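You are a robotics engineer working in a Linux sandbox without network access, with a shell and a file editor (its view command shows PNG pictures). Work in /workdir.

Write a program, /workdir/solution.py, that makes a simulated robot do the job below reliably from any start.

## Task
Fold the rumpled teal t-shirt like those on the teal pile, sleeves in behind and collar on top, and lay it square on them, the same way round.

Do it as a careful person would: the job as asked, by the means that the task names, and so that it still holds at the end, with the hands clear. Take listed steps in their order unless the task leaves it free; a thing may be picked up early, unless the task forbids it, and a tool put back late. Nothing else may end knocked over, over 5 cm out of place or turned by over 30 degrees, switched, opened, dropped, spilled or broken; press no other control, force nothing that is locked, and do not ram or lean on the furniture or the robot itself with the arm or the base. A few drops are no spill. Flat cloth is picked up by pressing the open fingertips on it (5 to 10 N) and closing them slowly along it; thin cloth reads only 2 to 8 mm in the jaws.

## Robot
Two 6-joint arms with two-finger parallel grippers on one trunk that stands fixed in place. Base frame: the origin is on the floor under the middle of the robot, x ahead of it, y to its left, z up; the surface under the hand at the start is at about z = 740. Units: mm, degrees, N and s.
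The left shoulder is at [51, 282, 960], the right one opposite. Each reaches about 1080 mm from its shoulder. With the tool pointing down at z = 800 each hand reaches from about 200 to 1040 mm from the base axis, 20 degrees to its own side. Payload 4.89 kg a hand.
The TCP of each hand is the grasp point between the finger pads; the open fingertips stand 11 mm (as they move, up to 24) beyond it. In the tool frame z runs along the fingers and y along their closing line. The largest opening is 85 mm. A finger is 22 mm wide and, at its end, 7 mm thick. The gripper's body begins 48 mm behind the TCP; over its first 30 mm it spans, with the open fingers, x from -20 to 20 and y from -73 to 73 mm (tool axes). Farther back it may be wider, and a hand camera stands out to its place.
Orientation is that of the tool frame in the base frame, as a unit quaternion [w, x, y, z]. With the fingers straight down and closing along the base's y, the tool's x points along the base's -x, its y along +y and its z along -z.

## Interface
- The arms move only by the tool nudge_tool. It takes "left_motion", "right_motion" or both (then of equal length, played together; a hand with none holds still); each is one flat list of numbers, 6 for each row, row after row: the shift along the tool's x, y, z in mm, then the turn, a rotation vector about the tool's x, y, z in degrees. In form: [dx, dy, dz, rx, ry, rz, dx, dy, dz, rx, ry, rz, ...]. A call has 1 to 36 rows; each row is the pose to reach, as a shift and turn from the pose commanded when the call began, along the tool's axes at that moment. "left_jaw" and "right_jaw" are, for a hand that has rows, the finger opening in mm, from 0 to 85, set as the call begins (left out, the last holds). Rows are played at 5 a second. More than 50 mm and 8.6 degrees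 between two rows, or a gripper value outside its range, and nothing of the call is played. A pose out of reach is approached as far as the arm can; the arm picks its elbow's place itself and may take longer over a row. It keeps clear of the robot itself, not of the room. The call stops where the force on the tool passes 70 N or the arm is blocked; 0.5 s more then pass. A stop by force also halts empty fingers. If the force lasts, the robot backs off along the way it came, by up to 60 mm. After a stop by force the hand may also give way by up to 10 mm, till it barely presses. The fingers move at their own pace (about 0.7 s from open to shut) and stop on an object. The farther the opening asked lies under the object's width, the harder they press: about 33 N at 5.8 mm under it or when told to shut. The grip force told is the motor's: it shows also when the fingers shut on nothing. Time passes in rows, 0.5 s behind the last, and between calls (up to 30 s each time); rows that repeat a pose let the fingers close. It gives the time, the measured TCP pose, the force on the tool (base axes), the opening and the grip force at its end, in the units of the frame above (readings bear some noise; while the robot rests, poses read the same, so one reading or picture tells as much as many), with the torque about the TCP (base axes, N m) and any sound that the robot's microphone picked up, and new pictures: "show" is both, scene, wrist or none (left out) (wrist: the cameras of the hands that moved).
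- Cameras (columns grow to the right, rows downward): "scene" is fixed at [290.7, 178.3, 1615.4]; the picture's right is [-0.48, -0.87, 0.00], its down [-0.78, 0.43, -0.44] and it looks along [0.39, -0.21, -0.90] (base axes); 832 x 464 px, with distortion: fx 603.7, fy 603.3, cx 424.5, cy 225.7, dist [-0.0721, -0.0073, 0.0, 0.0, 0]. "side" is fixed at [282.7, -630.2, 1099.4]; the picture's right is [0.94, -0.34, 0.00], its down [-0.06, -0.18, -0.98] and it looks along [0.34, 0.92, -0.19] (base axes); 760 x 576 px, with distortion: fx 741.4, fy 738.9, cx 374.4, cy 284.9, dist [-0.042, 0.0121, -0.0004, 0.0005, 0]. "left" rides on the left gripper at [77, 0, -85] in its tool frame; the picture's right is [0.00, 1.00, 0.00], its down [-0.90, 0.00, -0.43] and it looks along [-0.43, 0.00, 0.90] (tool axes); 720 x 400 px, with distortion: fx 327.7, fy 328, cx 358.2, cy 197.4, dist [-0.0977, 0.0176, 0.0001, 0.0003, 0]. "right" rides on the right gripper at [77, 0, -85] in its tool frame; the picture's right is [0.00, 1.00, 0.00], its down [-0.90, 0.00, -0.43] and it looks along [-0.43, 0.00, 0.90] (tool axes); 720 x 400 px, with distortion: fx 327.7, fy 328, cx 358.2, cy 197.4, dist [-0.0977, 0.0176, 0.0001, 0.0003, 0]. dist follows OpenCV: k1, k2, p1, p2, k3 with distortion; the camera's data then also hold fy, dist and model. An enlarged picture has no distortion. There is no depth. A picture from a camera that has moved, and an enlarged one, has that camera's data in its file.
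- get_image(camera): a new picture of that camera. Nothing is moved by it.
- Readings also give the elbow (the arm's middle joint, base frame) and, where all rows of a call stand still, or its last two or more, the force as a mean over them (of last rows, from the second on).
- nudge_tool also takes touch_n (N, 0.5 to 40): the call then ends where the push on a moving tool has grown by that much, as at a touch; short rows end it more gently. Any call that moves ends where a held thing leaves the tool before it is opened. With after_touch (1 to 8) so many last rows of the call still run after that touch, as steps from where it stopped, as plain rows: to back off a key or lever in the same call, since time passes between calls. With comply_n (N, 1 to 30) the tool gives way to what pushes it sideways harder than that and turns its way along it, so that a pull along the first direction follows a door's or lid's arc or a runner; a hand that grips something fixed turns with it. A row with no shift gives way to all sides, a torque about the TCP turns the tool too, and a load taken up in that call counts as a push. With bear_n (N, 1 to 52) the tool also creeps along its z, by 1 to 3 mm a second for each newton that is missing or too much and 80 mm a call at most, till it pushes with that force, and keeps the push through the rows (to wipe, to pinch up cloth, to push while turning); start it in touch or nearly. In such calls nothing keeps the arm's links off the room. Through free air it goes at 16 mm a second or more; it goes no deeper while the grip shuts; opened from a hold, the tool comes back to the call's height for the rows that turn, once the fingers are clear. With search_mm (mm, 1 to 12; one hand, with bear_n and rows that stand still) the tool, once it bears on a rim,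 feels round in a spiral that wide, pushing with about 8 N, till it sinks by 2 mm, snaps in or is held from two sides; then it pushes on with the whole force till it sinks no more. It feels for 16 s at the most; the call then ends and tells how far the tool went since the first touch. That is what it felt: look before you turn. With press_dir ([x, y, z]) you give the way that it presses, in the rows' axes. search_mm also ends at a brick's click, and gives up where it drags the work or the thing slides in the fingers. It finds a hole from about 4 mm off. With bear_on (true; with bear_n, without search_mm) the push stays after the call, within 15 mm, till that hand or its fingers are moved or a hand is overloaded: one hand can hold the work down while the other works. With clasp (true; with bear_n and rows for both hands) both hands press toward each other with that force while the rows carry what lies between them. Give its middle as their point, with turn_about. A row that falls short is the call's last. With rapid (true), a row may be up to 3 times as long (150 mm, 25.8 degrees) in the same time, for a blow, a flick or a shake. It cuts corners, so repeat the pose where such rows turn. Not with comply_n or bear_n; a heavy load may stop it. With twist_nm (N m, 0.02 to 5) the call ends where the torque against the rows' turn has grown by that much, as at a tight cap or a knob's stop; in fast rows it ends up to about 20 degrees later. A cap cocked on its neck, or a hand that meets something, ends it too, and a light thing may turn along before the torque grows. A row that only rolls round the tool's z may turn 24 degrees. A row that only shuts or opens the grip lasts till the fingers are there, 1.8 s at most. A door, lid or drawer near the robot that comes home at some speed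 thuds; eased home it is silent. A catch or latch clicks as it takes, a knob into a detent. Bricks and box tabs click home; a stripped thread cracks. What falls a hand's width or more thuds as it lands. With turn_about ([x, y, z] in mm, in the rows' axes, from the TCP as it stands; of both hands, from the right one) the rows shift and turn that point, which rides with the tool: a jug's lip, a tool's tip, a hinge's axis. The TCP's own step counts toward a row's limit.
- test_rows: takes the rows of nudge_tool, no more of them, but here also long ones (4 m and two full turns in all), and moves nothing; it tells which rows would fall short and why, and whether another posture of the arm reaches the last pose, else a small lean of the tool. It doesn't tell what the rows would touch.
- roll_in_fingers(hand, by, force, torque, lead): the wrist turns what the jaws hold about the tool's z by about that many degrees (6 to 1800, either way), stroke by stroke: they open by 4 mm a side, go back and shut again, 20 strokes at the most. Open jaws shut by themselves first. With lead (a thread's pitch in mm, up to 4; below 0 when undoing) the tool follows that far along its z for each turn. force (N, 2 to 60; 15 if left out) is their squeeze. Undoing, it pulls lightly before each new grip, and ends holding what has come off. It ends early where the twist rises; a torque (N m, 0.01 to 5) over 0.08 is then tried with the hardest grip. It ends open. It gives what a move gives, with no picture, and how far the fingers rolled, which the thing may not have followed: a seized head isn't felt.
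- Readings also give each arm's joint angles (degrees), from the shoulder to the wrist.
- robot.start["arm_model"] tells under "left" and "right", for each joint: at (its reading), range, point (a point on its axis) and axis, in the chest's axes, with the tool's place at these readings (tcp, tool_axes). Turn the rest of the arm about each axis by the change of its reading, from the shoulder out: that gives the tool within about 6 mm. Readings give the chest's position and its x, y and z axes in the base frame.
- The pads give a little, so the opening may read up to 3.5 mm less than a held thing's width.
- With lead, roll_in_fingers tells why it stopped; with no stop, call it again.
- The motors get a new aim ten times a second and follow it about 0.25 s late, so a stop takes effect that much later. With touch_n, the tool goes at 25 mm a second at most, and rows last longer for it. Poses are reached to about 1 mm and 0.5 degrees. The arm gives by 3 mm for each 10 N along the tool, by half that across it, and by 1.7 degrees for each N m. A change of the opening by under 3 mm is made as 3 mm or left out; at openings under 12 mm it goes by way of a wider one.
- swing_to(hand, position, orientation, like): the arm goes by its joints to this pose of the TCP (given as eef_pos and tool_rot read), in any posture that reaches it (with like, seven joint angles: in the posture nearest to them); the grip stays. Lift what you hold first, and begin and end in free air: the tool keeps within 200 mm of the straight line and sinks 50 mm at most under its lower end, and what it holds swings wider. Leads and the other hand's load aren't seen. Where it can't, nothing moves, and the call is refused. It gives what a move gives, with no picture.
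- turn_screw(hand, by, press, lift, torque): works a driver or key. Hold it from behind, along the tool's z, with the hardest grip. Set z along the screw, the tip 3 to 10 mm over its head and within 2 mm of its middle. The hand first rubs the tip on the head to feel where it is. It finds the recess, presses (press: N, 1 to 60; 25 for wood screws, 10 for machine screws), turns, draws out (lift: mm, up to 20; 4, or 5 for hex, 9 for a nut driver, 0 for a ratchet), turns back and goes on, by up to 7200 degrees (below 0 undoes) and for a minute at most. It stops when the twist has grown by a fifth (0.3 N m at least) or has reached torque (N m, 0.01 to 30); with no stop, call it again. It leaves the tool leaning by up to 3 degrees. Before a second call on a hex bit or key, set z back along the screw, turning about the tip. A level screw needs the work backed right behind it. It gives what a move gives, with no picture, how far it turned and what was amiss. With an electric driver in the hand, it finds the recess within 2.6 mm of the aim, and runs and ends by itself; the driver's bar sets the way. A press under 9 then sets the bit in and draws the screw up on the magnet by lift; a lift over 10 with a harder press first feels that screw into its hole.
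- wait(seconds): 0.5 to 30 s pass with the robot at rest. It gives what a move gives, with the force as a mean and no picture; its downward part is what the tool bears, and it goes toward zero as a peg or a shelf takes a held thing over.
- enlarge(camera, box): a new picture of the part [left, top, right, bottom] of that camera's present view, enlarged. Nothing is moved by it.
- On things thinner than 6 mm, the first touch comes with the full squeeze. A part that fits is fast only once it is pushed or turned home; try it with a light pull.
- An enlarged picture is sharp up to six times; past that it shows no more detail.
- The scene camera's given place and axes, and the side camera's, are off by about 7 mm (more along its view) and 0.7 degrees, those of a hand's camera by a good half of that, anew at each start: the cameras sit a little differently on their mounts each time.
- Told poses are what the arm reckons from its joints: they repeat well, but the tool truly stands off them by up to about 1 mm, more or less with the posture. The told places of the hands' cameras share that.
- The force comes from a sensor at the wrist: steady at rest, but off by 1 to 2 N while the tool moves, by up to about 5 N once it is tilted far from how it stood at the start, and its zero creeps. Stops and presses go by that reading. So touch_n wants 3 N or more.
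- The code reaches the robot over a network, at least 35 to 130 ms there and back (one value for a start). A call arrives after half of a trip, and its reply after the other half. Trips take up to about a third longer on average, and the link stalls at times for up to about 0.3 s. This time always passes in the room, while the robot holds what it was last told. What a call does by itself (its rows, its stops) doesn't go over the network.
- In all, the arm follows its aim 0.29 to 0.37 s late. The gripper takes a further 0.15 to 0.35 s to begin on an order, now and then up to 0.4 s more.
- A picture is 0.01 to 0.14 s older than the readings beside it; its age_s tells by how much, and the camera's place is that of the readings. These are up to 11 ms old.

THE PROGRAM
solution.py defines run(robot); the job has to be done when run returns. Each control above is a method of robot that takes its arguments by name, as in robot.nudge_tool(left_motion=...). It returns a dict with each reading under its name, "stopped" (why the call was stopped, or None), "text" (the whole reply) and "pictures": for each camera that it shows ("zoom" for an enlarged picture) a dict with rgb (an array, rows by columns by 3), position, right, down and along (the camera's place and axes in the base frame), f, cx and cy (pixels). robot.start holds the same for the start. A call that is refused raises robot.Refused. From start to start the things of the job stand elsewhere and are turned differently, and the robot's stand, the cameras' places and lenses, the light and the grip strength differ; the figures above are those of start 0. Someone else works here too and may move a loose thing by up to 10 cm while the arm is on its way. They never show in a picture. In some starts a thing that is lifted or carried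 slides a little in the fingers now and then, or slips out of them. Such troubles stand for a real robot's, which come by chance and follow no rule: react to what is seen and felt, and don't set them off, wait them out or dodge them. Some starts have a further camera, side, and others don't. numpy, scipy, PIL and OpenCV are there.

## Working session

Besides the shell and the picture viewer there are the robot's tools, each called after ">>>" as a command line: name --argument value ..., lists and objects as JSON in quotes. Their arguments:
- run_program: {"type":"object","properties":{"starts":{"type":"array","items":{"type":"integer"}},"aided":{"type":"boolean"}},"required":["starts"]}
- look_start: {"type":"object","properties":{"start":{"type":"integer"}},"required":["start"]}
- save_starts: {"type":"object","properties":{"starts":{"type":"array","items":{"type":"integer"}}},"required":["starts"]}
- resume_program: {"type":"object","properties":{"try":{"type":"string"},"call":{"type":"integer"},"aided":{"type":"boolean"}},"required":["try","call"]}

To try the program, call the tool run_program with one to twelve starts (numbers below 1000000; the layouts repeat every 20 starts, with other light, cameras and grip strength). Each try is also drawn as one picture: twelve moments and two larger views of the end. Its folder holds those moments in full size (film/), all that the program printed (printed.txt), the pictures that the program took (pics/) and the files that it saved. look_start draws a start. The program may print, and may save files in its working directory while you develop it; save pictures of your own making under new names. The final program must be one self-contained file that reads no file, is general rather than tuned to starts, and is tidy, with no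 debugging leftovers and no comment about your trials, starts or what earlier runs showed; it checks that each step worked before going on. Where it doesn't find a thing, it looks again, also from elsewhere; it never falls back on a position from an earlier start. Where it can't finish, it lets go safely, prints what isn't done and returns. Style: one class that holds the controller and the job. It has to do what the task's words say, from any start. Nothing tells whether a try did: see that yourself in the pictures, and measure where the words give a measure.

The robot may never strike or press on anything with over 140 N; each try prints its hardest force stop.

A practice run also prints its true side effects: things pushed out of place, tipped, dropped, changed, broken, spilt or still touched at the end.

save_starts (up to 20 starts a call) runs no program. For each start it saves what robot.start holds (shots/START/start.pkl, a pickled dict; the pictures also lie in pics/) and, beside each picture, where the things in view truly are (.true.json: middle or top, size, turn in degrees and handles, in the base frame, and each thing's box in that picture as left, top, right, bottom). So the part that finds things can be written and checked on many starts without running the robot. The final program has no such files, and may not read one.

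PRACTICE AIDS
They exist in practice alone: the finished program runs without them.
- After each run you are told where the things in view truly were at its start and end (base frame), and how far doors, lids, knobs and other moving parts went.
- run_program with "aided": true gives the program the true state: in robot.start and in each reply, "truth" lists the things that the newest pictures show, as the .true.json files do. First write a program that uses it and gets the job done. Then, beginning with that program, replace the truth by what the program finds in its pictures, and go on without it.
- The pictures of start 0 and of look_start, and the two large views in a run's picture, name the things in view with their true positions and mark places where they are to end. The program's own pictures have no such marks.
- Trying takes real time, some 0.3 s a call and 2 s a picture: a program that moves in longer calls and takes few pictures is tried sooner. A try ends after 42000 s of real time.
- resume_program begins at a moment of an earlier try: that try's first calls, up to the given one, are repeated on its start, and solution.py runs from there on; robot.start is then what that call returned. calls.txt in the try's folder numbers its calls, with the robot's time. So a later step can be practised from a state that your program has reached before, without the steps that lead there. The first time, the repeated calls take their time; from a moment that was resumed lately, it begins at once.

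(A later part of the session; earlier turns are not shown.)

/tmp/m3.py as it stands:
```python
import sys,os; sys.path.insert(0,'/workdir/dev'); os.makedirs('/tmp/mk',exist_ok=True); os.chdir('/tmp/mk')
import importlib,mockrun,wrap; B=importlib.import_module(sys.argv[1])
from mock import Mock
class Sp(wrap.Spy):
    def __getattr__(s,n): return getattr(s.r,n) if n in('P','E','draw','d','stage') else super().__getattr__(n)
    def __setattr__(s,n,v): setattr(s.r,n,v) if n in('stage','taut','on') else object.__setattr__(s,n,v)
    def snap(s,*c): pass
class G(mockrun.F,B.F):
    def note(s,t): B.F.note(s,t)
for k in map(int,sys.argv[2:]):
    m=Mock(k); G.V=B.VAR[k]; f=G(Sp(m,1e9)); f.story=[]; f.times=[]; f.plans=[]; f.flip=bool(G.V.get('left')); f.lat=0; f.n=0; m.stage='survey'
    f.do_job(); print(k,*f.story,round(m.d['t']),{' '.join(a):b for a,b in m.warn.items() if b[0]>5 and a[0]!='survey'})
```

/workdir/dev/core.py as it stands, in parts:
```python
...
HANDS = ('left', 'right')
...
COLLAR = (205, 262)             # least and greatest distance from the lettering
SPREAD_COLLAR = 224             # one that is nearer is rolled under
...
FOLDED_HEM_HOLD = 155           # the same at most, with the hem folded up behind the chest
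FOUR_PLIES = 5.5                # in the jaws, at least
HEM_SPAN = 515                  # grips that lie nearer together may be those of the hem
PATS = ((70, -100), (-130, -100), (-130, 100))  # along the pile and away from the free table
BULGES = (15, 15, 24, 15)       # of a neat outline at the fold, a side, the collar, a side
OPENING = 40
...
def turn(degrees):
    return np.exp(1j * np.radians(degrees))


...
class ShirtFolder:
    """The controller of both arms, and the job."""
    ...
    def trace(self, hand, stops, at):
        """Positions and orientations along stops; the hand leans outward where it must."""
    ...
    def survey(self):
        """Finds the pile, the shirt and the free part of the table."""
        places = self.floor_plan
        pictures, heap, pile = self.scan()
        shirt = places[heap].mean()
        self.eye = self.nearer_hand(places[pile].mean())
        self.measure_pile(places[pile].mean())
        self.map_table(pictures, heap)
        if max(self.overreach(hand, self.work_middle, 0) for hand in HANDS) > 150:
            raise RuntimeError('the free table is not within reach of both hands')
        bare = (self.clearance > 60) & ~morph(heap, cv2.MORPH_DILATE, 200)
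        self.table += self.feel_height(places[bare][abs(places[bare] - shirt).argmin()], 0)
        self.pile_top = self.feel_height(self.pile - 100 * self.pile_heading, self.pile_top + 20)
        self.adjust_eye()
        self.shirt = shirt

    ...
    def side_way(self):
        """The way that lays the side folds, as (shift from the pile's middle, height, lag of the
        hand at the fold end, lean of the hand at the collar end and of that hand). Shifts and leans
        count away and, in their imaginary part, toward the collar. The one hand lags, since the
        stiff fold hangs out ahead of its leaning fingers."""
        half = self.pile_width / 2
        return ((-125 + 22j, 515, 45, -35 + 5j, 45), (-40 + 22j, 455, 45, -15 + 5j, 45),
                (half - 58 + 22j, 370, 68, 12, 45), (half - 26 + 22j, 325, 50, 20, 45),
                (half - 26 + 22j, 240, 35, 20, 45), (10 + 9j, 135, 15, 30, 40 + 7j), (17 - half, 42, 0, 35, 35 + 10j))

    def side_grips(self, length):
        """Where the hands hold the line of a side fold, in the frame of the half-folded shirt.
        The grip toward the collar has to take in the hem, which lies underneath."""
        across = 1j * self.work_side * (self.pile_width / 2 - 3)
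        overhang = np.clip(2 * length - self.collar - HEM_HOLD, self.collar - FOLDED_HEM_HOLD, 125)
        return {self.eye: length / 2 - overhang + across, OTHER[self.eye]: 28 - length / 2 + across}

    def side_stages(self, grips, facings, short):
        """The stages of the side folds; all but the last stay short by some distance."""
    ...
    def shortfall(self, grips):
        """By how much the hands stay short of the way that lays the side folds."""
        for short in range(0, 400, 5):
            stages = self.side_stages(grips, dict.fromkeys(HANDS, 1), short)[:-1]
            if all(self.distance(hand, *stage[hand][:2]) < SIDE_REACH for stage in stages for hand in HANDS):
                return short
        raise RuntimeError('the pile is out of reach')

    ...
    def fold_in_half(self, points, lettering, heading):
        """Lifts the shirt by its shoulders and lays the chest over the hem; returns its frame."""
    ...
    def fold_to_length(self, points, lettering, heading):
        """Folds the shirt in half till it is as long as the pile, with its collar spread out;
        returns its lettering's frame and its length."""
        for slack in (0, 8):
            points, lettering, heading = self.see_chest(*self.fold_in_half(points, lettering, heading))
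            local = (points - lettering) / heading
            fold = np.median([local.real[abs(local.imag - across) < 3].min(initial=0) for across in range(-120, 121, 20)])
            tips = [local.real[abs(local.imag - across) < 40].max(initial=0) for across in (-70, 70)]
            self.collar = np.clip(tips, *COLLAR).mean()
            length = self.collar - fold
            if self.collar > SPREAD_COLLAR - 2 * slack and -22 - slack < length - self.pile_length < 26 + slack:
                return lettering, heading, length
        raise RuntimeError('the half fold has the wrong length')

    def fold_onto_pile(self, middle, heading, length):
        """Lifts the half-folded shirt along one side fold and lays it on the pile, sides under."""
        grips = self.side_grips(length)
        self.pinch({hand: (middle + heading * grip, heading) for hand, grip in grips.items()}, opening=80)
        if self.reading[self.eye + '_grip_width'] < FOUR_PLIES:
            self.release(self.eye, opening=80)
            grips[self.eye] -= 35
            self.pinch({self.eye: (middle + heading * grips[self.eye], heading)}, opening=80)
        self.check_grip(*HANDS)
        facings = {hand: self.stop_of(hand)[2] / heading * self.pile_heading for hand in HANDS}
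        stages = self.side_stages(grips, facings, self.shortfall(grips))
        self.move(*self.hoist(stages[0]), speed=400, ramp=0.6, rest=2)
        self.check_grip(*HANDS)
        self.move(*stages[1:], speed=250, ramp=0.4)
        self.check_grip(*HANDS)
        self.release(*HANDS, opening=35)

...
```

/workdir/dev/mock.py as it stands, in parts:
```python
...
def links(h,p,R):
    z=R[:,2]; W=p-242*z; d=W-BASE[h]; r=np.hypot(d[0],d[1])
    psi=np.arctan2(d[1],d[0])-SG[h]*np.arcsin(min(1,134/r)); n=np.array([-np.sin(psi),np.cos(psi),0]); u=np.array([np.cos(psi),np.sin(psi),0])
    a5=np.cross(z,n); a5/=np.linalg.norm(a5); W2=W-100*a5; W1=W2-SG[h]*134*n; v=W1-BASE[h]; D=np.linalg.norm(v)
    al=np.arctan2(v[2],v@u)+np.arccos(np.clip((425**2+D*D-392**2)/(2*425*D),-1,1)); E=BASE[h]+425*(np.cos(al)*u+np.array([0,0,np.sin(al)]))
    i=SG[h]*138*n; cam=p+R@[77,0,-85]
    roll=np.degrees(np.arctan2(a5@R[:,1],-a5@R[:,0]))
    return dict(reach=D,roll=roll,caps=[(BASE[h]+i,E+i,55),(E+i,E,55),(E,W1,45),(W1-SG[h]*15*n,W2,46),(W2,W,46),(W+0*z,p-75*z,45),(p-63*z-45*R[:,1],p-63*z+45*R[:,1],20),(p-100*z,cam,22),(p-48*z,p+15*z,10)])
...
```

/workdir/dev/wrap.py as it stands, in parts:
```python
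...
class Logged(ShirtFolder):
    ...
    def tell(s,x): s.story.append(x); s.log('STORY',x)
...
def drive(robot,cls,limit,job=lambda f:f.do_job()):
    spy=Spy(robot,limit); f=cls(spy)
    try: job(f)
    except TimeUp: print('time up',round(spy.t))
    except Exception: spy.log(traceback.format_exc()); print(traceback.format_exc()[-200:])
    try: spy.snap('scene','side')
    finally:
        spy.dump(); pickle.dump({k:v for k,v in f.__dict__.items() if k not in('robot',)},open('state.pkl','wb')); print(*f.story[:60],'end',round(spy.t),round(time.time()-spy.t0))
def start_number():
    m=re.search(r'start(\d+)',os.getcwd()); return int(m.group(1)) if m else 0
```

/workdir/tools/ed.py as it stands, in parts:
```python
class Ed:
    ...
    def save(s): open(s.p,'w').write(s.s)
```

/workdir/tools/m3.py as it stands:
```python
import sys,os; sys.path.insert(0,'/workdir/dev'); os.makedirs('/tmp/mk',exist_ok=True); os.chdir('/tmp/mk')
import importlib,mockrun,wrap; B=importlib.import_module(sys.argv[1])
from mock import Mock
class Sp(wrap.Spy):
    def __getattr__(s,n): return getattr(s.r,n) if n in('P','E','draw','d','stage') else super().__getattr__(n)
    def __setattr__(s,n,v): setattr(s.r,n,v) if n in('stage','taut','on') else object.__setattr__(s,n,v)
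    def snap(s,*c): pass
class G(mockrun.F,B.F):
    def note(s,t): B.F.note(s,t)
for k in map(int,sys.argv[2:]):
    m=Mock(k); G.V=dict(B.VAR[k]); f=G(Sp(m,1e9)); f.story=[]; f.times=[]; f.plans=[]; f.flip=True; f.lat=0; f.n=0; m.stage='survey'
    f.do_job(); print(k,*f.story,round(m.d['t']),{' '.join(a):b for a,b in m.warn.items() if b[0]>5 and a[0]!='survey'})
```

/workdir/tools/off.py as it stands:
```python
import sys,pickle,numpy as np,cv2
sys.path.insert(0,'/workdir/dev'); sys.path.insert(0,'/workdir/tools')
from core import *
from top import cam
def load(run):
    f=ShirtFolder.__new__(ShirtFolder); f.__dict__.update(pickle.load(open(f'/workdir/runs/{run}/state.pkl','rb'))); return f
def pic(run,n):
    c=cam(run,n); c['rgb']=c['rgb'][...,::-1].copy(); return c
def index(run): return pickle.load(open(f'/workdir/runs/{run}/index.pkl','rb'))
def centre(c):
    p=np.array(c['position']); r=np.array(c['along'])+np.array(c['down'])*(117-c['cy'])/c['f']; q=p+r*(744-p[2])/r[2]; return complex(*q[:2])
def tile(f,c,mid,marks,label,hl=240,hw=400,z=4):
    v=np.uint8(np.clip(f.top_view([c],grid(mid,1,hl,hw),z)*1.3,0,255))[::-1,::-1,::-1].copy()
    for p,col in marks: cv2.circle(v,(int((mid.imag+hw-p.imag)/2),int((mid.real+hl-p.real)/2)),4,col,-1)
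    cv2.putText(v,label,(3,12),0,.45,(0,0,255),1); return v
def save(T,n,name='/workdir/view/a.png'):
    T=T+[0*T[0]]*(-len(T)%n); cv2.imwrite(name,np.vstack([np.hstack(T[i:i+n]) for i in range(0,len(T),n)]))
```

```bash
cd /workdir; for d in runs/01[1234]_*; do c=$(grep -a -E 'STORY (half|L[0-9]|pile|heap|frompile|!)|TROUBLE' $d/log.txt | sed 's/^\[[^]]*\] *//; s/STORY //' | cut -c1-30 | tr '\n' ' '); case "$c" in *"half half"*) echo ${d:5} $c;; esac; done; cat tools/halves.py | head -40
```

```text
011_start107 heap half half half L352 pile TROUBLE again frompile
011_start110 heap half half L374 pile TROUBLE it sticks out frompile
"""halves.py kind runs : top views in the lettering's frame (kind: top or half)"""
import sys,glob,re
sys.path.insert(0,'/workdir/tools')
from off import *
def C(s): return complex(s.strip('()'))
T=[]; kind=sys.argv[1]
for d in sorted(sum((glob.glob('/workdir/runs/'+a) for a in sys.argv[2:]),[])):
    run=d.split('/')[-1]; f=load(run); truth=None
    for l in open(d+'/log.txt'):
        m=re.match(r'\[(\d+)\|(\d+)\|([\d.]+)\]\s*(.*)',l)
        if not m: continue
        t=m[4]; w=t.split()
        if w[0]=='TRUTH': truth=eval(t[t.index('{'):])
        elif w[0]=='match': frame=(C(w[1]),turn(float(w[2])))
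        elif w[0]=='fit': frame=(C(w[2]),turn(float(w[3])))
        elif t.startswith('half fold' if kind=='half' else 'top edge'):
            c=pic(run,int(m[1])); c['position']=np.array(c['position']); c['rgb']=c['rgb'][:FINGER_ROW]
            e=f.eye_error*unit(-1j*complex(*np.array(c['right'])[:2])); c['position']-=[e.real,e.imag,0]
            v=f.top_view([c],grid(frame[0]+50*frame[1],frame[1],230,320),4); v=np.uint8(np.clip(v*1.5,0,255))[::-1,::-1,::-1].copy(); k=.72; v=cv2.resize(v,None,fx=2*k,fy=2*k,interpolation=cv2.INTER_CUBIC)
            P=lambda z:(int((320-z.imag)*k),int((280-z.real)*k))
            cv2.rectangle(v,P(255+143j),P(-105-143j),(0,0,255),1)
            if kind=='half':
                L=float(w[w.index('length')+1]); col=float(w[-1]); mid=col-L/2
                for g in (L/2-np.clip(2*L-col-HEM_HOLD,50,125),28-L/2): cv2.circle(v,P(mid+g-138j),4,(255,0,255),-1)
            if truth:
                for q,col in zip(truth['own_corners'],((255,0,0),(255,0,0),(0,255,255),(0,255,255))): cv2.circle(v,P((complex(*q[:2])-frame[0])/frame[1]),3,col,-1)
            cv2.putText(v,run+' '+m[1]+(' L%d c%d'%(L,float(w[-1])) if kind=='half' else ''),(3,14),0,.5,(0,0,255),1); T.append(v)
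save(T,4)
```

```bash
cd /workdir; cat tools/ed.py; cat > /tmp/e14.py <<'EOF'
import sys; sys.path.insert(0,'/workdir/tools')
p='/workdir/dev/core.py'; s=open(p).read()
def rep(a,b):
    global s
    assert s.count(a)==1,(a,s.count(a)); s=s.replace(a,b)
rep("""((-125 + 22j, 515, 45, -35 + 5j, 45), (-40 + 22j, 455, 45, -15 + 5j, 45),
                (half - 58 + 22j, 370, 68, 12, 45), (half - 26 + 22j, 325, 50, 20, 45),
                (half - 26 + 22j, 240, 35, 20, 45), (10 + 9j, 135, 15, 30, 40 + 7j), (17 - half, 42, 0, 35, 35 + 10j))""",
"""((-118 + 25j, 515, 45, -35 + 5j, 45), (-33 + 25j, 455, 45, -15 + 5j, 45),
                (half - 52 + 25j, 368, 68, 12, 45), (half - 21 + 25j, 320, 50, 20, 45),
                (half - 21 + 25j, 235, 35, 20, 45), (15 + 10j, 132, 15, 30, 40 + 7j), (22 - half, 42, 0, 35, 35 + 10j))""")
rep("(self.pile_width / 2 - 3)","(self.pile_width / 2 - 12)")
rep("""            grips[self.eye] -= 35
            self.pinch({self.eye: (middle + heading * grips[self.eye], heading)}, opening=80)""",
"""            grips[self.eye] -= 35
            self.pinch({self.eye: (middle + heading * (grips[self.eye] + 1j * self.work_side * GATHER), heading)}, opening=80)""")
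rep("FOUR_PLIES = 5.5                # in the jaws, at least\n","FOUR_PLIES = 5.5                # in the jaws, at least\nGATHER = 32                     # so far a wide pinch draws the chest toward itself\n")
rep("for slack in (0, 8):","for slack in (0, 5, 11):")
rep("if self.collar > SPREAD_COLLAR - 2 * slack and -22 - slack < length - self.pile_length < 26 + slack:","if self.collar > SPREAD_COLLAR - 1.5 * slack and -12 - slack < length - self.pile_length < 18 + slack:")
rep("for hand in HANDS) > 150:","for hand in HANDS) > 120:")
open(p,'w').write(s)
EOF
python3 /tmp/e14.py; cat > dev/batch10.py <<'EOF'
from wrap import *
VAR={k:dict(regrip=k in(5,7,3,17),refold=k in(0,11,14,2)) for k in range(20)}
class F(Logged):
    forced=False; refolded=False
    def pinch(s,g,opening=OPENING,level=0):
        super().pinch(g,opening,level)
        core.FOUR_PLIES=99 if s.V['regrip'] else 5.5
    def fold_to_length(s,*a):
        if s.V['refold'] and not s.refolded:
            s.refolded=True; a=s.see_chest(*s.fold_in_half(*a))
        return super().fold_to_length(*a)
    def see_chest(s,*a):
        o=points,lettering,heading=super().see_chest(*a); local=(points-lettering)/heading
        fold=np.median([local.real[abs(local.imag-x)<3].min(initial=0) for x in range(-120,121,20)])
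        tips=[local.real[abs(local.imag-x)<40].max(initial=0) for x in (-70,70)]; c=np.clip(tips,*COLLAR).mean()
        s.tell('c%d/%d'%(c-fold,c)); return o
    def inspect(s):
        super().inspect(); return {}
def run(robot):
    F.V=dict(VAR[start_number()%20])
    drive(robot,F,9000)
EOF
(for k in 1 3 6 10; do timeout 550 python3 tools/m3.py batch10 $k > /tmp/m$k.txt 2>&1 & done; for k in 0 2 17 12; do timeout 550 python3 tools/m3.py batch10 $k > /tmp/m$k.txt 2>&1 & done; wait); for k in 0 1 2 3 6 10 12 17; do tail -2 /tmp/m$k.txt | cut -c1-600; done
```

```text
class Ed:
    def __init__(s,p): s.p=p; s.s=open(p).read()
    def rep(s,a,b,n=1):
        assert s.s.count(a)>=1,a
        if n: assert s.s.count(a)==n,(a,s.s.count(a))
        s.s=s.s.replace(a,b)
    def between(s,a,b,new):
        i=s.s.index(a); j=s.s.index(b,i) if b else len(s.s)
        s.s=s.s[:i]+new+s.s[j:]
    def save(s): open(s.p,'w').write(s.s)
The shirt lies folded on the pile.
0 heap tail T780 T718 hem T499 down half T386 c360/244 half T386 c360/244 L360/244 pile w7.0/7.0 flaws0.3/0.5/0.1/-0.1/0.3 198 {'half arms7-0': (10, -182, -500, 377, 177, -596, 377), 'pile left wall': (6, 106, 78, 415, -115, 12, 415)}
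The shirt lies folded on the pile.
1 heap tail T780 T718 hem T499 down half T387 c358/242 L358/242 slide-265 c357/241 pile w7.0/7.0 flaws0.3/0.4/0.2/-0.1/0.3 slide262 206 {}
The shirt lies folded on the pile.
2 heap tail T780 T718 hem T499 down half T386 c360/244 half T386 c360/244 L360/244 pile w7.0/7.0 flaws0.3/0.5/0.0/-0.2/0.3 191 {'end left near': (18, -127, -99, 61, -60, -859, 420)}
The shirt lies folded on the pile.
3 heap tail T780 T718 hem T499 down half T387 c360/244 L360/244 slide-190 c359/243 pile w7.0/7.0 w7.0/7.0 flaws0.3/0.4/0.2/-0.1/0.4 slide187 210 {}
The shirt lies folded on the pile.
6 heap tail T780 T718 hem T502 down half T386 c359/243 L359/243 slide-110 c358/242 pile w7.0/7.0 flaws0.3/0.5/0.1/-0.0/0.4 slide107 200 {}
The shirt lies folded on the pile.
10 heap tail T781 T718 hem T499 down half T387 c358/243 L358/243 slide-25 c358/243 pile w7.0/7.0 flaws0.3/0.4/0.1/-0.1/0.3 slide21 198 {'slide left wall': (7, -3, 194, 81, -409, -858, 420)}
Not done: the shirt and the pile were not both found
12 !the free table is not within !the free table is not within !the shirt and the pile were  !the shirt and the pile were  66 {}
The shirt lies folded on the pile.
17 heap tail T780 T718 hem T502 down half T387 c360/244 L360/244 slide-40 c360/244 pile w7.0/7.0 w7.0/7.0 flaws0.3/0.4/0.1/-0.1/0.3 slide36 207 {}
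```

```bash
cd /workdir; grep -n -i -B2 -A6 "wall" dev/mock.py | head -70
```

```text
61-            if abs(L['roll'])>172: s.note(h+' roll',abs(L['roll']))
62-            loc=(q[:,0]+1j*q[:,1]-s.P)/s.E
63:            for nm,v in (('wall',(loc.imag+q[:,3]+29*(np.arange(len(q))//7==3)).max()-234),('backwall',(loc.real+q[:,3]).max()-465),('table',(745-q[:-7,2]+q[:-7,3])[loc.real[:-7]>-280].max(initial=-1)),
64-                 *[(nm,(q[:,3]+15-np.hypot(np.maximum(abs(loc-c)-r,0),np.maximum(q[:,2]-740-z,0))).max()) for nm,c,r,z in(('orange',80-856j,17,102),('spray',80-986j,22,130),('blower',-981j,28,130))],
65-                 ('stand',(q[:,3]+15-np.linalg.norm(np.maximum([234-loc.real,loc.imag+840,q[:,2]-1006],0),axis=0)).max())):
66-                if v>0: s.note(h+' '+nm,v)
67-        up=15*(np.arange(63)<7); D=np.linalg.norm(Q['left'][:,None,:3]-Q['right'][None,:,:3],axis=2)-(Q['left'][:,3]+up)[:,None]-(Q['right'][:,3]+up)[None]; g=D.min()
68-        if g<45: i,j=np.unravel_index(D.argmin(),D.shape); s.note('arms%d-%d'%(i//7,j//7),45-g)
69-    def nudge_tool(s,**k):
```

```bash
cd /workdir; sed -n 1,60p dev/mock.py; cat tools/geo.py | head -30
```

```text
"""Kinematic stand-in with a flat-picture renderer: catches program errors, reach and clearance trouble."""
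import sys,pickle,json,numpy as np,cv2
from scipy.spatial.transform import Rotation as Rot
H=('left','right'); BASE={'left':np.array([60.,420,960]),'right':np.array([60.,-420,960])}; SG={'left':-1,'right':1}
PILES={k:(650+386j,1) for k in (0,5,7,8,9,18,19)}
PILES.update({2:(450+386j,1),4:(550+386j,1),10:(800+386j,1),14:(800+436j,1),15:(800+436j,1),16:(700+436j,1),17:(750+436j,1),13:(750+486j,1),6:(700+536j,1),3:(750+586j,1),11:(750+586j,1),1:(600+736j,1),12:(850-250j,np.exp(-.25j*np.pi))})
def links(h,p,R):
    z=R[:,2]; W=p-242*z; d=W-BASE[h]; r=np.hypot(d[0],d[1])
    psi=np.arctan2(d[1],d[0])-SG[h]*np.arcsin(min(1,134/r)); n=np.array([-np.sin(psi),np.cos(psi),0]); u=np.array([np.cos(psi),np.sin(psi),0])
    a5=np.cross(z,n); a5/=np.linalg.norm(a5); W2=W-100*a5; W1=W2-SG[h]*134*n; v=W1-BASE[h]; D=np.linalg.norm(v)
    al=np.arctan2(v[2],v@u)+np.arccos(np.clip((425**2+D*D-392**2)/(2*425*D),-1,1)); E=BASE[h]+425*(np.cos(al)*u+np.array([0,0,np.sin(al)]))
    i=SG[h]*138*n; cam=p+R@[77,0,-85]
    roll=np.degrees(np.arctan2(a5@R[:,1],-a5@R[:,0]))
    return dict(reach=D,roll=roll,caps=[(BASE[h]+i,E+i,55),(E+i,E,55),(E,W1,45),(W1-SG[h]*15*n,W2,46),(W2,W,46),(W+0*z,p-75*z,45),(p-63*z-45*R[:,1],p-63*z+45*R[:,1],20),(p-100*z,cam,22),(p-48*z,p+15*z,10)])
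def pts(L): return np.array([np.r_[a+(b-a)*t,r] for a,b,r in L['caps'] for t in np.linspace(0,1,7)])
TEAL=(55,105,103)
SHIRT=np.array([0+246j,430+240j,400+285j,545+345j,625+238j,685+80j,668+40j]); SHIRT=np.r_[SHIRT,np.conj(SHIRT[::-1])]
class Mock:
    Refused=ValueError; verbose=True
    def __init__(s,k):
        s.k=k; s.start=pickle.load(open(f'/workdir/shots/{k}/start.pkl','rb')); s.d={a:b for a,b in s.start.items() if a!='pictures'}; s.d['t']=0
        s.P,s.E=PILES[k]; s.slid=0; s.on=None; s.scene=s.start['pictures']['scene']; s.drawn=None; s.warn={}; s.stage=''; s.pics=[]
        T=[t for t in json.load(open(f'/workdir/shots/{k}/pics/000_scene.true.json'))['things'] if t['name']=='teal t-shirt'][0]
        c=complex(*T['centre'][:2]); s.draw([c+np.exp(1j*np.arange(9)*.7)*np.array([130,100,140,110,150,100,140,120,135])],(c+20*s.E,s.E))
        s.cmd={h:s.pose(h) for h in H}
    def px(s,p): q=(np.asarray(p)-s.P)/s.E; return np.stack([(q.imag+1500)/2,(q.real+900)/2],-1)
    def poly(s,p,c): cv2.fillPoly(s.tex,[np.int32(np.round(s.px(p)*16))],c,cv2.LINE_AA,4)
    def rect(s,o,e,a0,a1,b0,b1,c): s.poly(o+e*np.array([a0+1j*b0,a1+1j*b0,a1+1j*b1,a0+1j*b1]),c)
    def stamp(s,o,e):
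        W=(205,205,195)
        for b in np.linspace(-86,86,16): s.rect(o,e,-10,10,b-3,b+3,W)
        for b in np.linspace(-66,66,16): s.rect(o,e,-38,-32,b-2,b+2,W)
        s.rect(o,e,25,105,-22,22,W); s.rect(o,e,29,101,-18,18,TEAL); s.rect(o,e,45,85,-3,3,(200,180,60))
    def draw(s,polys,stamp=None):
        s.drawn=(polys,stamp)
        s.tex=np.full((900,1100,3),30,np.uint8); R=lambda *a:s.rect(s.P,s.E,*a)
        R(-250,900,-1290,700,(170,165,155)); R(-190,-30,-1000,-745,(170,140,30)); R(0,110,-1020,-835,(150,60,40)); R(230,420,-1250,-830,(90,90,90))
        for p in polys: s.poly(p,TEAL)
        if stamp: s.stamp(*stamp)
        s.low=s.tex; s.tex=np.zeros_like(s.low)
        Q=s.P+1j*s.E*s.slid; s.poly(Q+s.E*np.array([-178+141j,154+141j,178+80j,164,178-80j,154-141j,-178-141j]),TEAL); s.stamp(Q-(s.on or 85)*s.E,s.E); s.top=s.tex
    def pose(s,h):
        q=s.d[h+'_tool_rot']; return np.array(s.d[h+'_eef_pos'],float),Rot.from_quat([*q[1:],q[0]]).as_matrix()
    def picture(s,h):
        if h=='scene': c={k:np.array(v) for k,v in s.scene.items() if k in('position','right','down','along','f','fy','cx','cy')}; c['dist']=[0]*5; v,u=np.mgrid[:464,:832]
        else: p,R=s.pose(h); c=dict(position=p+R@[77,0,-85],right=R@[0,1,0],down=R@[-.903,0,-.43],along=R@[-.43,0,.903],f=328.,fy=328.,cx=358.,cy=197.,dist=[0,0,0,0,0]); v,u=np.mgrid[:400,:720]
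        ray=((u-c['cx'])/c['f'])[...,None]*c['right']+((v-c['cy'])/c['f'])[...,None]*c['down']+c['along']; out=[]
        for z,tex in ((742,s.low),(777,s.top)):
            t=(z-c['position'][2])/np.minimum(ray[...,2],-1e-3); q=np.float32(s.px(c['position'][0]+t*ray[...,0]+1j*(c['position'][1]+t*ray[...,1])))
            out.append(cv2.remap(tex,q[...,0],q[...,1],cv2.INTER_LINEAR))
        c['rgb']=np.where(out[1][...,1:2]>60,out[1],out[0]); s.pics.append(c); return c
    def note(s,what,v):
        key=(s.stage,what)
        if round(float(v))>s.warn.get(key,(0,))[0]: s.warn[key]=(round(float(v)),)+tuple(int(x) for h in H for x in s.now[h][0]-[s.P.real,s.P.imag,740]) if s.verbose else (round(float(v)),)
    def check(s,poses):
        Q={}; s.now=poses
        for h in H:
            L=links(h,*poses[h]); Q[h]=q=pts(L)
            if L['reach']>812: s.note(h+' reach',L['reach']-812)
            if L['reach']<200: s.note(h+' near',200-L['reach'])
import numpy as np, cv2, json
def load(path):
    d=json.load(open(path[:-4]+'.json')); d['rgb']=cv2.imread(path)[:,:,::-1].copy(); return d
def project(c,P):
    P=np.asarray(P,float)-np.array(c['position'])
    z=P@np.array(c['along']); x=P@np.array(c['right'])/z; y=P@np.array(c['down'])/z
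    k=c.get('dist')
    if k is not None:
        r2=np.minimum(x*x+y*y,2.5); s=1+k[0]*r2+k[1]*r2*r2+k[4]*r2**3
        x,y=x*s+2*k[2]*x*y+k[3]*(r2+2*x*x), y*s+k[2]*(r2+2*y*y)+2*k[3]*x*y
    u=c['f']*x+c['cx']; v=c.get('fy',c['f'])*y+c['cy']
    u=np.where(z>0,u,-1e4)
    return np.stack([u,v],-1)
def ortho(c,x0,x1,y0,y1,z=740,res=1.5):
    xs=np.arange(x1,x0,-res); ys=np.arange(y1,y0,-res)
    X,Y=np.meshgrid(xs,ys,indexing='ij')
    uv=project(c,np.stack([X,Y,np.full_like(X,z)],-1)).astype(np.float32)
    return cv2.remap(c['rgb'],uv[...,0],uv[...,1],cv2.INTER_CUBIC)
def grid(im,x0,x1,y0,y1,res,step=100):
    im=im.copy()
    for x in range(int(np.ceil(x0/step))*step,int(x1),step):
        r=int((x1-x)/res); cv2.line(im,(0,r),(12,r),(255,255,0),1); cv2.putText(im,str(x),(14,r+4),0,0.4,(255,255,0),1)
        for y in range(int(np.ceil(y0/step))*step,int(y1),step):
            cv2.circle(im,(int((y1-y)/res),r),1,(255,0,0),-1)
    for y in range(int(np.ceil(y0/step))*step,int(y1),step):
        r=int((y1-y)/res); cv2.line(im,(r,0),(r,12),(255,255,0),1); cv2.putText(im,str(y),(r-12,24),0,0.4,(255,255,0),1)
    return im
```

```bash
cd /workdir; cat > /tmp/w.py <<'EOF'
import sys,pickle,importlib; sys.path.insert(0,'/workdir/dev')
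import numpy as np, mock
for mod in ('core_b9a','core'):
    c=importlib.import_module(mod); out=[]
    for k in (0,2,4,16,10):
        start=pickle.load(open(f'/workdir/shots/{k}/start.pkl','rb'))
        class R: pass
        r=R(); r.start=start; f=c.ShirtFolder(r); f.pile=mock.PILES[k][0]; f.pile_heading=c.turn(1.5); f.pile_length=360; f.pile_width=286; f.work_side=-1; f.eye='left'; f.collar=258; f.pile_top=38
        g=f.side_grips(360); st=f.side_stages(g,dict.fromkeys(c.HANDS,1),f.shortfall(g)); at=np.linspace(0,6,61)
        P,A=f.trace('left',[s['left'] for s in st],at); w=[]
        for p,a in zip(P,A.as_matrix()):
            q=mock.pts(mock.links('left',p,a)); v=q[:,1]-f.pile.imag+q[:,3]+29*(np.arange(len(q))//7==3); w.append((round(v.max()-234),v.argmax()//7))
        i=np.argmax([x[0] for x in w]); out.append((k,w[i],round(at[i],1),[w[j][0] for j in range(0,61,10)]))
    print(mod,*out,sep='\n  ')
EOF
python3 /tmp/w.py
```

```text
core_b9a
  (0, (4, np.int64(3)), np.float64(2.0), [-14, -7, 4, 4, 4, -117, -215])
  (2, (-7, np.int64(3)), np.float64(2.0), [-24, -18, -7, -7, -7, -117, -205])
  (4, (0, np.int64(3)), np.float64(2.0), [-18, -11, 0, 0, 0, -117, -211])
  (16, (-3, np.int64(3)), np.float64(2.0), [-21, -14, -3, -3, -3, -125, -244])
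  (10, (0, np.int64(3)), np.float64(3.5), [-12, -7, -2, -2, 0, -126, -219])
core
  (0, (9, np.int64(3)), np.float64(2.0), [-8, -1, 9, 8, 8, -113, -212])
  (2, (-2, np.int64(3)), np.float64(2.0), [-18, -12, -2, -3, -3, -113, -203])
  (4, (5, np.int64(3)), np.float64(2.0), [-12, -5, 5, 4, 4, -113, -208])
  (16, (-2, np.int64(3)), np.float64(2.0), [-19, -12, -2, -3, -3, -125, -242])
  (10, (0, np.int64(3)), np.float64(3.6), [-10, -6, -1, -2, 0, -126, -217])
```

```bash
cd /workdir; python3 - <<'EOF'
import sys; sys.path.insert(0,'tools'); from ed import Ed
e=Ed('dev/core.py')
e.rep("455, 45, -15 + 5j","455, 45, -14 + 5j"); e.rep("368, 68, 12, 45","368, 68, 14, 45"); e.rep("320, 50, 20, 45","320, 50, 22, 45"); e.rep("235, 35, 20, 45","235, 35, 22, 45"); e.save()
EOF
python3 /tmp/w.py | tail -5; cp dev/core.py dev/core_b10.py; cat > solution.py <<'EOF'
import sys
sys.path.insert(0,'/workdir/dev')
from batch10 import run
EOF
cat runs/014_start160/solution.py
```

```text
  (0, (3, np.int64(3)), np.float64(2.0), [-8, -4, 3, 2, 2, -113, -212])
  (2, (-8, np.int64(3)), np.float64(2.0), [-18, -15, -8, -9, -9, -113, -203])
  (4, (-2, np.int64(3)), np.float64(1.9), [-12, -9, -2, -2, -2, -113, -208])
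  (16, (-8, np.int64(3)), np.float64(2.0), [-19, -15, -8, -9, -9, -125, -242])
  (10, (-7, np.int64(3)), np.float64(3.4), [-10, -9, -8, -8, -7, -126, -217])
import sys
sys.path.insert(0,'/workdir/dev')
from batch8 import run
```

>>> run_program --starts '[220,221,222,223,224,225,226,227,230,231,234,237]' --aided true

```text
start 220: the program ran to its end; ended at 234 s after 145 calls; force stops 0; side effects: none; picture: runs/016_start220/film.png
truly, at the start (base frame, mm): teal t-shirt middle [675.0, -2.0, 779.0], its own corners (two of the hem, then the upper outer ends) [[587.0, 97.0, 742.0], [644.0, 37.0, 742.0], [631.0, -55.0, 741.0], [664.0, 143.0, 741.0]], the middle of its top edge [776.0, -69.0, 742.0], 14% lying open; orange remover bottle middle [730.0, -470.0, 790.0], turned -90.0 degrees; green tape roll middle [662.0, -505.0, 749.0], turned -90.0 degrees; yellow cloth middle [528.0, -504.0, 762.0], its own corners [[473.0, -500.0, 741.0], [504.0, -613.0, 741.0], [477.0, -513.0, 794.0], [563.0, -360.0, 741.0]], 26% lying open; folded teal t-shirt middle [650.0, 386.0, 769.0], turned -89.0 degrees; red dust blower middle [650.0, -595.0, 800.0], turned -90.0 degrees; folded teal t-shirt middle [656.0, 378.0, 749.0], turned -91.0 degrees; blue spray bottle middle [730.0, -600.0, 799.0], turned -90.0 degrees
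truly, at the end (base frame, mm): teal t-shirt middle [639.0, 381.0, 791.0], its own corners (two of the hem, then the upper outer ends) [[763.0, 381.0, 788.0], [742.0, 320.0, 785.0], [691.0, 432.0, 798.0], [701.0, 336.0, 780.0]], the middle of its top edge [818.0, 381.0, 781.0], 29% lying open; yellow cloth middle [528.0, -504.0, 762.0], its own corners [[473.0, -500.0, 741.0], [504.0, -613.0, 741.0], [477.0, -513.0, 794.0], [560.0, -359.0, 741.0]], 26% lying open
The shirt lies folded on the pile.
heap tail T793 T698 hem T457 down half T411 c357/246 half T378 c367/251 L367/251 pile w8.5/6.8 flaws0.6/0.4/0.2/0.3/0.8 end 234 8043

start 221: the program ran to its end; ended at 256 s after 153 calls; force stops 0; side effects: none; picture: runs/016_start221/film.png
truly, at the start (base frame, mm): teal t-shirt middle [564.0, 389.0, 779.0], its own corners (two of the hem, then the upper outer ends) [[443.0, 443.0, 742.0], [519.0, 412.0, 742.0], [546.0, 322.0, 741.0], [494.0, 517.0, 741.0]], the middle of its top edge [684.0, 370.0, 742.0], 14% lying open; yellow cloth middle [478.0, -154.0, 762.0], its own corners [[423.0, -150.0, 741.0], [454.0, -263.0, 741.0], [427.0, -163.0, 794.0], [513.0, -9.0, 741.0]], 26% lying open; orange remover bottle middle [680.0, -120.0, 790.0], turned -90.0 degrees; green tape roll middle [612.0, -155.0, 749.0], turned -90.0 degrees; folded teal t-shirt middle [600.0, 736.0, 769.0], turned -89.0 degrees; folded teal t-shirt middle [606.0, 728.0, 749.0], turned -91.0 degrees; red dust blower middle [600.0, -245.0, 800.0], turned -90.0 degrees; blue spray bottle middle [680.0, -250.0, 799.0], turned -90.0 degrees
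truly, at the end (base frame, mm): teal t-shirt middle [581.0, 740.0, 794.0], its own corners (two of the hem, then the upper outer ends) [[694.0, 749.0, 781.0], [604.0, 654.0, 793.0], [661.0, 800.0, 793.0], [631.0, 683.0, 780.0]], the middle of its top edge [754.0, 743.0, 781.0], 27% lying open; red dust blower middle [600.0, -245.0, 800.0], turned -90.0 degrees; folded teal t-shirt middle [599.0, 734.0, 769.0], turned -89.0 degrees
Setback: stopped in row 2 (left hand): the held thing left the tool; the commanded pose is now the measured one
The shirt lies folded on the pile.
heap tail T811 T734 hem T470 down half T410 c348/241 L348/241 slide-260 c331/225 pile w6.3/7.3 flaws0.4/0.2/0.1/-0.0/0.6 slide254 !stopped in row 2 (left hand) end 255 7737

start 222: the program ran to its end; ended at 222 s after 142 calls; force stops 0; side effects: none; picture: runs/016_start222/film.png
truly, at the start (base frame, mm): teal t-shirt middle [393.0, -29.0, 779.0], its own corners (two of the hem, then the upper outer ends) [[285.0, 47.0, 742.0], [354.0, 2.0, 742.0], [362.0, -92.0, 741.0], [350.0, 109.0, 741.0]], the middle of its top edge [507.0, -72.0, 742.0], 14% lying open; folded teal t-shirt middle [450.0, 386.0, 769.0], turned -89.0 degrees; folded teal t-shirt middle [456.0, 378.0, 749.0], turned -91.0 degrees; orange remover bottle middle [530.0, -470.0, 790.0], turned -90.0 degrees
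truly, at the end (base frame, mm): teal t-shirt middle [434.0, 382.0, 791.0], its own corners (two of the hem, then the upper outer ends) [[564.0, 422.0, 787.0], [541.0, 366.0, 790.0], [509.0, 437.0, 794.0], [501.0, 321.0, 780.0]], the middle of its top edge [623.0, 383.0, 783.0], 29% lying open; red dust blower middle [450.0, -595.0, 800.0], turned -90.0 degrees; folded teal t-shirt middle [450.0, 386.0, 769.0], turned -89.0 degrees; yellow cloth middle [328.0, -503.0, 761.0], its own corners [[273.0, -499.0, 741.0], [304.0, -613.0, 741.0], [277.0, -513.0, 793.0], [360.0, -358.0, 741.0]], 26% lying open; orange remover bottle middle [530.0, -470.0, 790.0], turned -90.0 degrees; blue spray bottle middle [530.0, -600.0, 799.0], turned -90.0 degrees; folded teal t-shirt middle [456.0, 378.0, 749.0], turned -91.0 degrees; green tape roll middle [462.0, -505.0, 749.0], turned -90.0 degrees
The shirt lies folded on the pile.
heap tail T808 T733 hem T444 down half T390 c376/262 half T382 c374/262 L374/262 pile w7.7/8.0 flaws0.4/0.4/0.2/0.3/0.9 end 222 7467

start 223: the program ran to its end; ended at 278 s after 172 calls; force stops 0; side effects: none; picture: runs/016_start223/film.png
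truly, at the start (base frame, mm): teal t-shirt middle [743.0, 203.0, 779.0], its own corners (two of the hem, then the upper outer ends) [[617.0, 242.0, 742.0], [696.0, 220.0, 742.0], [733.0, 134.0, 741.0], [659.0, 321.0, 741.0]], the middle of its top edge [864.0, 198.0, 742.0], 14% lying open; folded teal t-shirt middle [750.0, 586.0, 769.0], turned -89.0 degrees; folded teal t-shirt middle [756.0, 578.0, 749.0], turned -91.0 degrees
truly, at the end (base frame, mm): teal t-shirt middle [702.0, 571.0, 794.0], its own corners (two of the hem, then the upper outer ends) [[771.0, 540.0, 797.0], [812.0, 456.0, 792.0], [757.0, 455.0, 795.0], [705.0, 473.0, 780.0]], the middle of its top edge [885.0, 645.0, 781.0], 26% lying open
The shirt lies folded on the pile.
heap tail T811 T733 hem T491 down half T407 c337/244 half T386 c363/247 L363/247 slide-180 c363/248 pile w7.7/8.0 w10.4/8.0 flaws1.5/0.8/2.3/0.5/0.7 slide179 end 278 8557

start 224: the program ran to its end; ended at 202 s after 129 calls; force stops 0; side effects: none; picture: runs/016_start224/film.png
truly, at the start (base frame, mm): teal t-shirt middle [526.0, 4.0, 779.0], its own corners (two of the hem, then the upper outer ends) [[439.0, 105.0, 742.0], [495.0, 44.0, 742.0], [480.0, -48.0, 741.0], [518.0, 149.0, 741.0]], the middle of its top edge [626.0, -65.0, 742.0], 14% lying open; orange remover bottle middle [630.0, -470.0, 790.0], turned -90.0 degrees; folded teal t-shirt middle [550.0, 386.0, 769.0], turned -89.0 degrees; green tape roll middle [562.0, -505.0, 749.0], turned -90.0 degrees; folded teal t-shirt middle [556.0, 378.0, 749.0], turned -91.0 degrees; yellow cloth middle [428.0, -504.0, 762.0], its own corners [[373.0, -500.0, 741.0], [404.0, -613.0, 741.0], [377.0, -513.0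, 794.0], [463.0, -359.0, 741.0]], 26% lying open; red dust blower middle [550.0, -595.0, 800.0], turned -90.0 degrees; blue spray bottle middle [630.0, -600.0, 799.0], turned -90.0 degrees
truly, at the end (base frame, mm): teal t-shirt middle [537.0, 383.0, 792.0], its own corners (two of the hem, then the upper outer ends) [[682.0, 416.0, 781.0], [662.0, 337.0, 784.0], [518.0, 294.0, 795.0], [609.0, 333.0, 781.0]], the middle of its top edge [712.0, 388.0, 781.0], 27% lying open; yellow cloth middle [428.0, -504.0, 762.0], its own corners [[373.0, -500.0, 741.0], [404.0, -613.0, 741.0], [377.0, -513.0, 794.0], [463.0, -359.0, 741.0]], 26% lying open; red dust blower middle [550.0, -595.0, 800.0], turned -90.0 degrees; folded teal t-shirt middle [550.0, 386.0, 769.0], turned -89.0 degrees; folded teal t-shirt middle [556.0, 378.0, 749.0], turned -91.0 degrees; green tape roll middle [562.0, -505.0, 749.0], turned -90.0 degrees
The shirt lies folded on the pile.
heap tail T763 T593 hem T399 down half T384 c351/258 L351/258 pile w7.6/7.6 flaws1.0/0.6/0.7/0.1/0.8 end 202 7368

start 225: the program ran to its end; ended at 274 s after 175 calls; force stops 0; side effects: shirt is still touched; picture: runs/016_start225/film.png
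truly, at the start (base frame, mm): teal t-shirt middle [593.0, -7.0, 779.0], its own corners (two of the hem, then the upper outer ends) [[461.0, 0.0, 742.0], [543.0, -2.0, 742.0], [600.0, -76.0, 741.0], [482.0, 87.0, 741.0]], the middle of its top edge [712.0, 17.0, 742.0], 14% lying open; folded teal t-shirt middle [650.0, 386.0, 769.0], turned -89.0 degrees; folded teal t-shirt middle [656.0, 378.0, 749.0], turned -91.0 degrees
truly, at the end (base frame, mm): teal t-shirt middle [682.0, -19.0, 749.0], its own corners (two of the hem, then the upper outer ends) [[480.0, 118.0, 742.0], [878.0, 10.0, 742.0], [879.0, -63.0, 746.0], [508.0, 31.0, 745.0]], the middle of its top edge [728.0, 158.0, 745.0], 47% lying open; folded teal t-shirt middle [656.0, 378.0, 749.0], turned -91.0 degrees; folded teal t-shirt middle [650.0, 386.0, 769.0], turned -89.0 degrees
time up 273
heap tail T813 T567 T766 tail T768 T682 hem T462 down half T403 c346/255 half T374 end 273 9147

start 226: the program ran to its end; ended at 230 s after 149 calls; force stops 0; side effects: none; picture: runs/016_start226/film.png
truly, at the start (base frame, mm): teal t-shirt middle [604.0, 124.0, 779.0], its own corners (two of the hem, then the upper outer ends) [[478.0, 164.0, 742.0], [557.0, 142.0, 742.0], [593.0, 56.0, 741.0], [521.0, 243.0, 741.0]], the middle of its top edge [725.0, 118.0, 742.0], 14% lying open; folded teal t-shirt middle [700.0, 536.0, 769.0], turned -89.0 degrees; folded teal t-shirt middle [706.0, 528.0, 749.0], turned -91.0 degrees; yellow cloth middle [578.0, -354.0, 762.0], its own corners [[523.0, -350.0, 741.0], [554.0, -463.0, 741.0], [527.0, -364.0, 794.0], [613.0, -210.0, 741.0]], 26% lying open; orange remover bottle middle [780.0, -320.0, 790.0], turned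 -90.0 degrees; green tape roll middle [712.0, -355.0, 749.0], turned -90.0 degrees; red dust blower middle [700.0, -445.0, 800.0], turned -90.0 degrees
truly, at the end (base frame, mm): teal t-shirt middle [679.0, 526.0, 792.0], its own corners (two of the hem, then the upper outer ends) [[789.0, 519.0, 781.0], [765.0, 438.0, 785.0], [724.0, 573.0, 788.0], [737.0, 467.0, 780.0]], the middle of its top edge [860.0, 543.0, 781.0], 27% lying open; yellow cloth middle [578.0, -354.0, 762.0], its own corners [[523.0, -350.0, 741.0], [554.0, -463.0, 741.0], [527.0, -363.0, 794.0], [611.0, -209.0, 741.0]], 26% lying open
The shirt lies folded on the pile.
heap tail T801 T696 hem T482 down half T394 c354/258 L354/258 slide-105 c354/259 pile w8.5/8.8 flaws0.8/0.1/0.2/-0.1/0.6 slide103 end 229 7267

start 227: the program ran to its end; ended at 216 s after 136 calls; force stops 0; side effects: none; picture: runs/016_start227/film.png
truly, at the start (base frame, mm): teal t-shirt middle [582.0, -16.0, 779.0], its own corners (two of the hem, then the upper outer ends) [[453.0, 16.0, 742.0], [534.0, -1.0, 742.0], [575.0, -85.0, 741.0], [491.0, 97.0, 741.0]], the middle of its top edge [703.0, -14.0, 742.0], 14% lying open; folded teal t-shirt middle [650.0, 386.0, 769.0], turned -89.0 degrees; folded teal t-shirt middle [656.0, 378.0, 749.0], turned -91.0 degrees; orange remover bottle middle [730.0, -470.0, 790.0], turned -90.0 degrees; green tape roll middle [662.0, -505.0, 749.0], turned -90.0 degrees; yellow cloth middle [528.0, -504.0, 762.0], its own corners [[473.0, -500.0, 741.0], [504.0, -613.0, 741.0], [477.0, -513.0, 794.0], [563.0, -360.0, 741.0]], 26% lying open
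truly, at the end (base frame, mm): teal t-shirt middle [629.0, 382.0, 791.0], its own corners (two of the hem, then the upper outer ends) [[768.0, 421.0, 781.0], [727.0, 269.0, 787.0], [642.0, 302.0, 794.0], [672.0, 333.0, 780.0]], the middle of its top edge [802.0, 399.0, 781.0], 28% lying open; yellow cloth middle [528.0, -504.0, 762.0], its own corners [[473.0, -500.0, 741.0], [504.0, -613.0, 741.0], [477.0, -513.0, 794.0], [563.0, -360.0, 741.0]], 26% lying open
The shirt lies folded on the pile.
heap tail T806 T724 hem T463 down half T386 c347/255 L347/255 pile w8.8/7.6 w11.6/7.6 flaws0.4/0.2/0.7/0.5/1.1 end 216 8508

start 230: the program ran to its end; ended at 216 s after 136 calls; force stops 0; side effects: none; picture: runs/016_start230/film.png
truly, at the start (base frame, mm): teal t-shirt middle [718.0, -35.0, 779.0], its own corners (two of the hem, then the upper outer ends) [[596.0, 17.0, 742.0], [673.0, -13.0, 742.0], [700.0, -102.0, 741.0], [646.0, 91.0, 741.0]], the middle of its top edge [838.0, -52.0, 742.0], 14% lying open; folded teal t-shirt middle [800.0, 386.0, 769.0], turned -89.0 degrees; folded teal t-shirt middle [806.0, 378.0, 749.0], turned -91.0 degrees
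truly, at the end (base frame, mm): teal t-shirt middle [782.0, 385.0, 793.0], its own corners (two of the hem, then the upper outer ends) [[845.0, 341.0, 785.0], [847.0, 291.0, 786.0], [862.0, 373.0, 793.0], [850.0, 327.0, 780.0]], the middle of its top edge [968.0, 410.0, 781.0], 29% lying open
The shirt lies folded on the pile.
heap tail T781 T707 hem T450 down half T397 c351/240 L351/240 pile w5.2/7.6 w8.4/7.6 flaws0.4/0.6/0.7/0.5/1.2 end 216 7780

start 231: the program ran to its end; ended at 287 s after 183 calls; force stops 0; side effects: shirt is still touched; picture: runs/016_start231/film.png
truly, at the start (base frame, mm): teal t-shirt middle [694.0, 240.0, 779.0], its own corners (two of the hem, then the upper outer ends) [[576.0, 300.0, 742.0], [651.0, 265.0, 742.0], [672.0, 174.0, 741.0], [632.0, 371.0, 741.0]], the middle of its top edge [813.0, 214.0, 742.0], 14% lying open; yellow cloth middle [628.0, -304.0, 762.0], its own corners [[573.0, -300.0, 741.0], [604.0, -413.0, 741.0], [577.0, -314.0, 794.0], [663.0, -160.0, 741.0]], 26% lying open; green tape roll middle [762.0, -305.0, 749.0], turned -90.0 degrees; folded teal t-shirt middle [750.0, 586.0, 769.0], turned -89.0 degrees; orange remover bottle middle [830.0, -270.0, 790.0], turned -90.0 degrees; folded teal t-shirt middle [756.0, 578.0, 749.0], turned -91.0 degrees; red dust blower middle [750.0, -395.0, 800.0], turned -90.0 degrees
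truly, at the end (base frame, mm): teal t-shirt middle [992.0, 27.0, 776.0], its own corners (two of the hem, then the upper outer ends) [[1077.0, 327.0, 845.0], [949.0, 365.0, 742.0], [740.0, -63.0, 741.0], [1032.0, -154.0, 856.0]], the middle of its top edge [979.0, -120.0, 769.0], 42% lying open; leaflet middle [1069.0, -460.0, 873.0], turned -90.0 degrees; red dust blower middle [750.0, -395.0, 800.0], turned -90.0 degrees; yellow cloth middle [627.0, -303.0, 761.0], its own corners [[573.0, -300.0, 741.0], [604.0, -413.0, 741.0], [577.0, -313.0, 793.0], [650.0, -157.0, 741.0]], 26% lying open; folded teal t-shirt middle [750.0, 586.0, 769.0], turned -89.0 degrees; folded teal t-shirt middle [756.0, 578.0, 749.0], turned -91.0 degrees
Setback: the shirt lies out of reach
Beginning again: the shirt lies out of reach
time up 287
heap tail T804 T722 hem T441 down half T358 c353/262 half !the shirt lies out of reach heap tail T753 T568 hem T509 end 287 9050

start 234: the program ran to its end; ended at 258 s after 167 calls; force stops 0; side effects: none; picture: runs/016_start234/film.png
truly, at the start (base frame, mm): teal t-shirt middle [712.0, 30.0, 779.0], its own corners (two of the hem, then the upper outer ends) [[599.0, 99.0, 742.0], [670.0, 58.0, 742.0], [684.0, -34.0, 741.0], [659.0, 165.0, 741.0]], the middle of its top edge [828.0, -5.0, 742.0], 14% lying open; folded teal t-shirt middle [800.0, 436.0, 769.0], turned -89.0 degrees; folded teal t-shirt middle [806.0, 428.0, 749.0], turned -91.0 degrees; yellow cloth middle [678.0, -454.0, 762.0], its own corners [[623.0, -450.0, 741.0], [654.0, -563.0, 741.0], [627.0, -464.0, 794.0], [713.0, -310.0, 741.0]], 26% lying open
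truly, at the end (base frame, mm): teal t-shirt middle [781.0, 442.0, 790.0], its own corners (two of the hem, then the upper outer ends) [[876.0, 497.0, 785.0], [884.0, 345.0, 794.0], [851.0, 484.0, 791.0], [877.0, 444.0, 780.0]], the middle of its top edge [871.0, 435.0, 787.0], 29% lying open
The shirt lies folded on the pile.
heap tail T816 T740 hem T470 down half T389 c350/262 half T378 c374/259 L374/259 slide-60 c371/256 pile w8.3/7.0 flaws0.5/0.6/0.5/1.0/0.5 slide60 end 258 7704

start 237: the program ran to its end; ended at 259 s after 157 calls; force stops 0; side effects: none; picture: runs/016_start237/film.png
truly, at the start (base frame, mm): teal t-shirt middle [741.0, 40.0, 779.0], its own corners (two of the hem, then the upper outer ends) [[612.0, 67.0, 742.0], [693.0, 53.0, 742.0], [737.0, -30.0, 741.0], [646.0, 150.0, 741.0]], the middle of its top edge [862.0, 46.0, 742.0], 14% lying open; folded teal t-shirt middle [750.0, 436.0, 769.0], turned -89.0 degrees; folded teal t-shirt middle [756.0, 428.0, 749.0], turned -91.0 degrees
truly, at the end (base frame, mm): teal t-shirt middle [707.0, 432.0, 796.0], its own corners (two of the hem, then the upper outer ends) [[786.0, 412.0, 781.0], [802.0, 323.0, 792.0], [756.0, 331.0, 792.0], [716.0, 357.0, 780.0]], the middle of its top edge [894.0, 483.0, 781.0], 27% lying open
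Setback: stopped in row 2 (left hand): the held thing left the tool; the commanded pose is now the measured one
The shirt lies folded on the pile.
heap tail T818 T741 hem T457 down half T379 c362/255 L362/255 slide-30 c359/255 pile w6.9/8.0 w11.2/8.0 !stopped in row 2 (left hand) flaws1.0/0.7/2.4/1.2/1.5 slide31 end 258 8060
```

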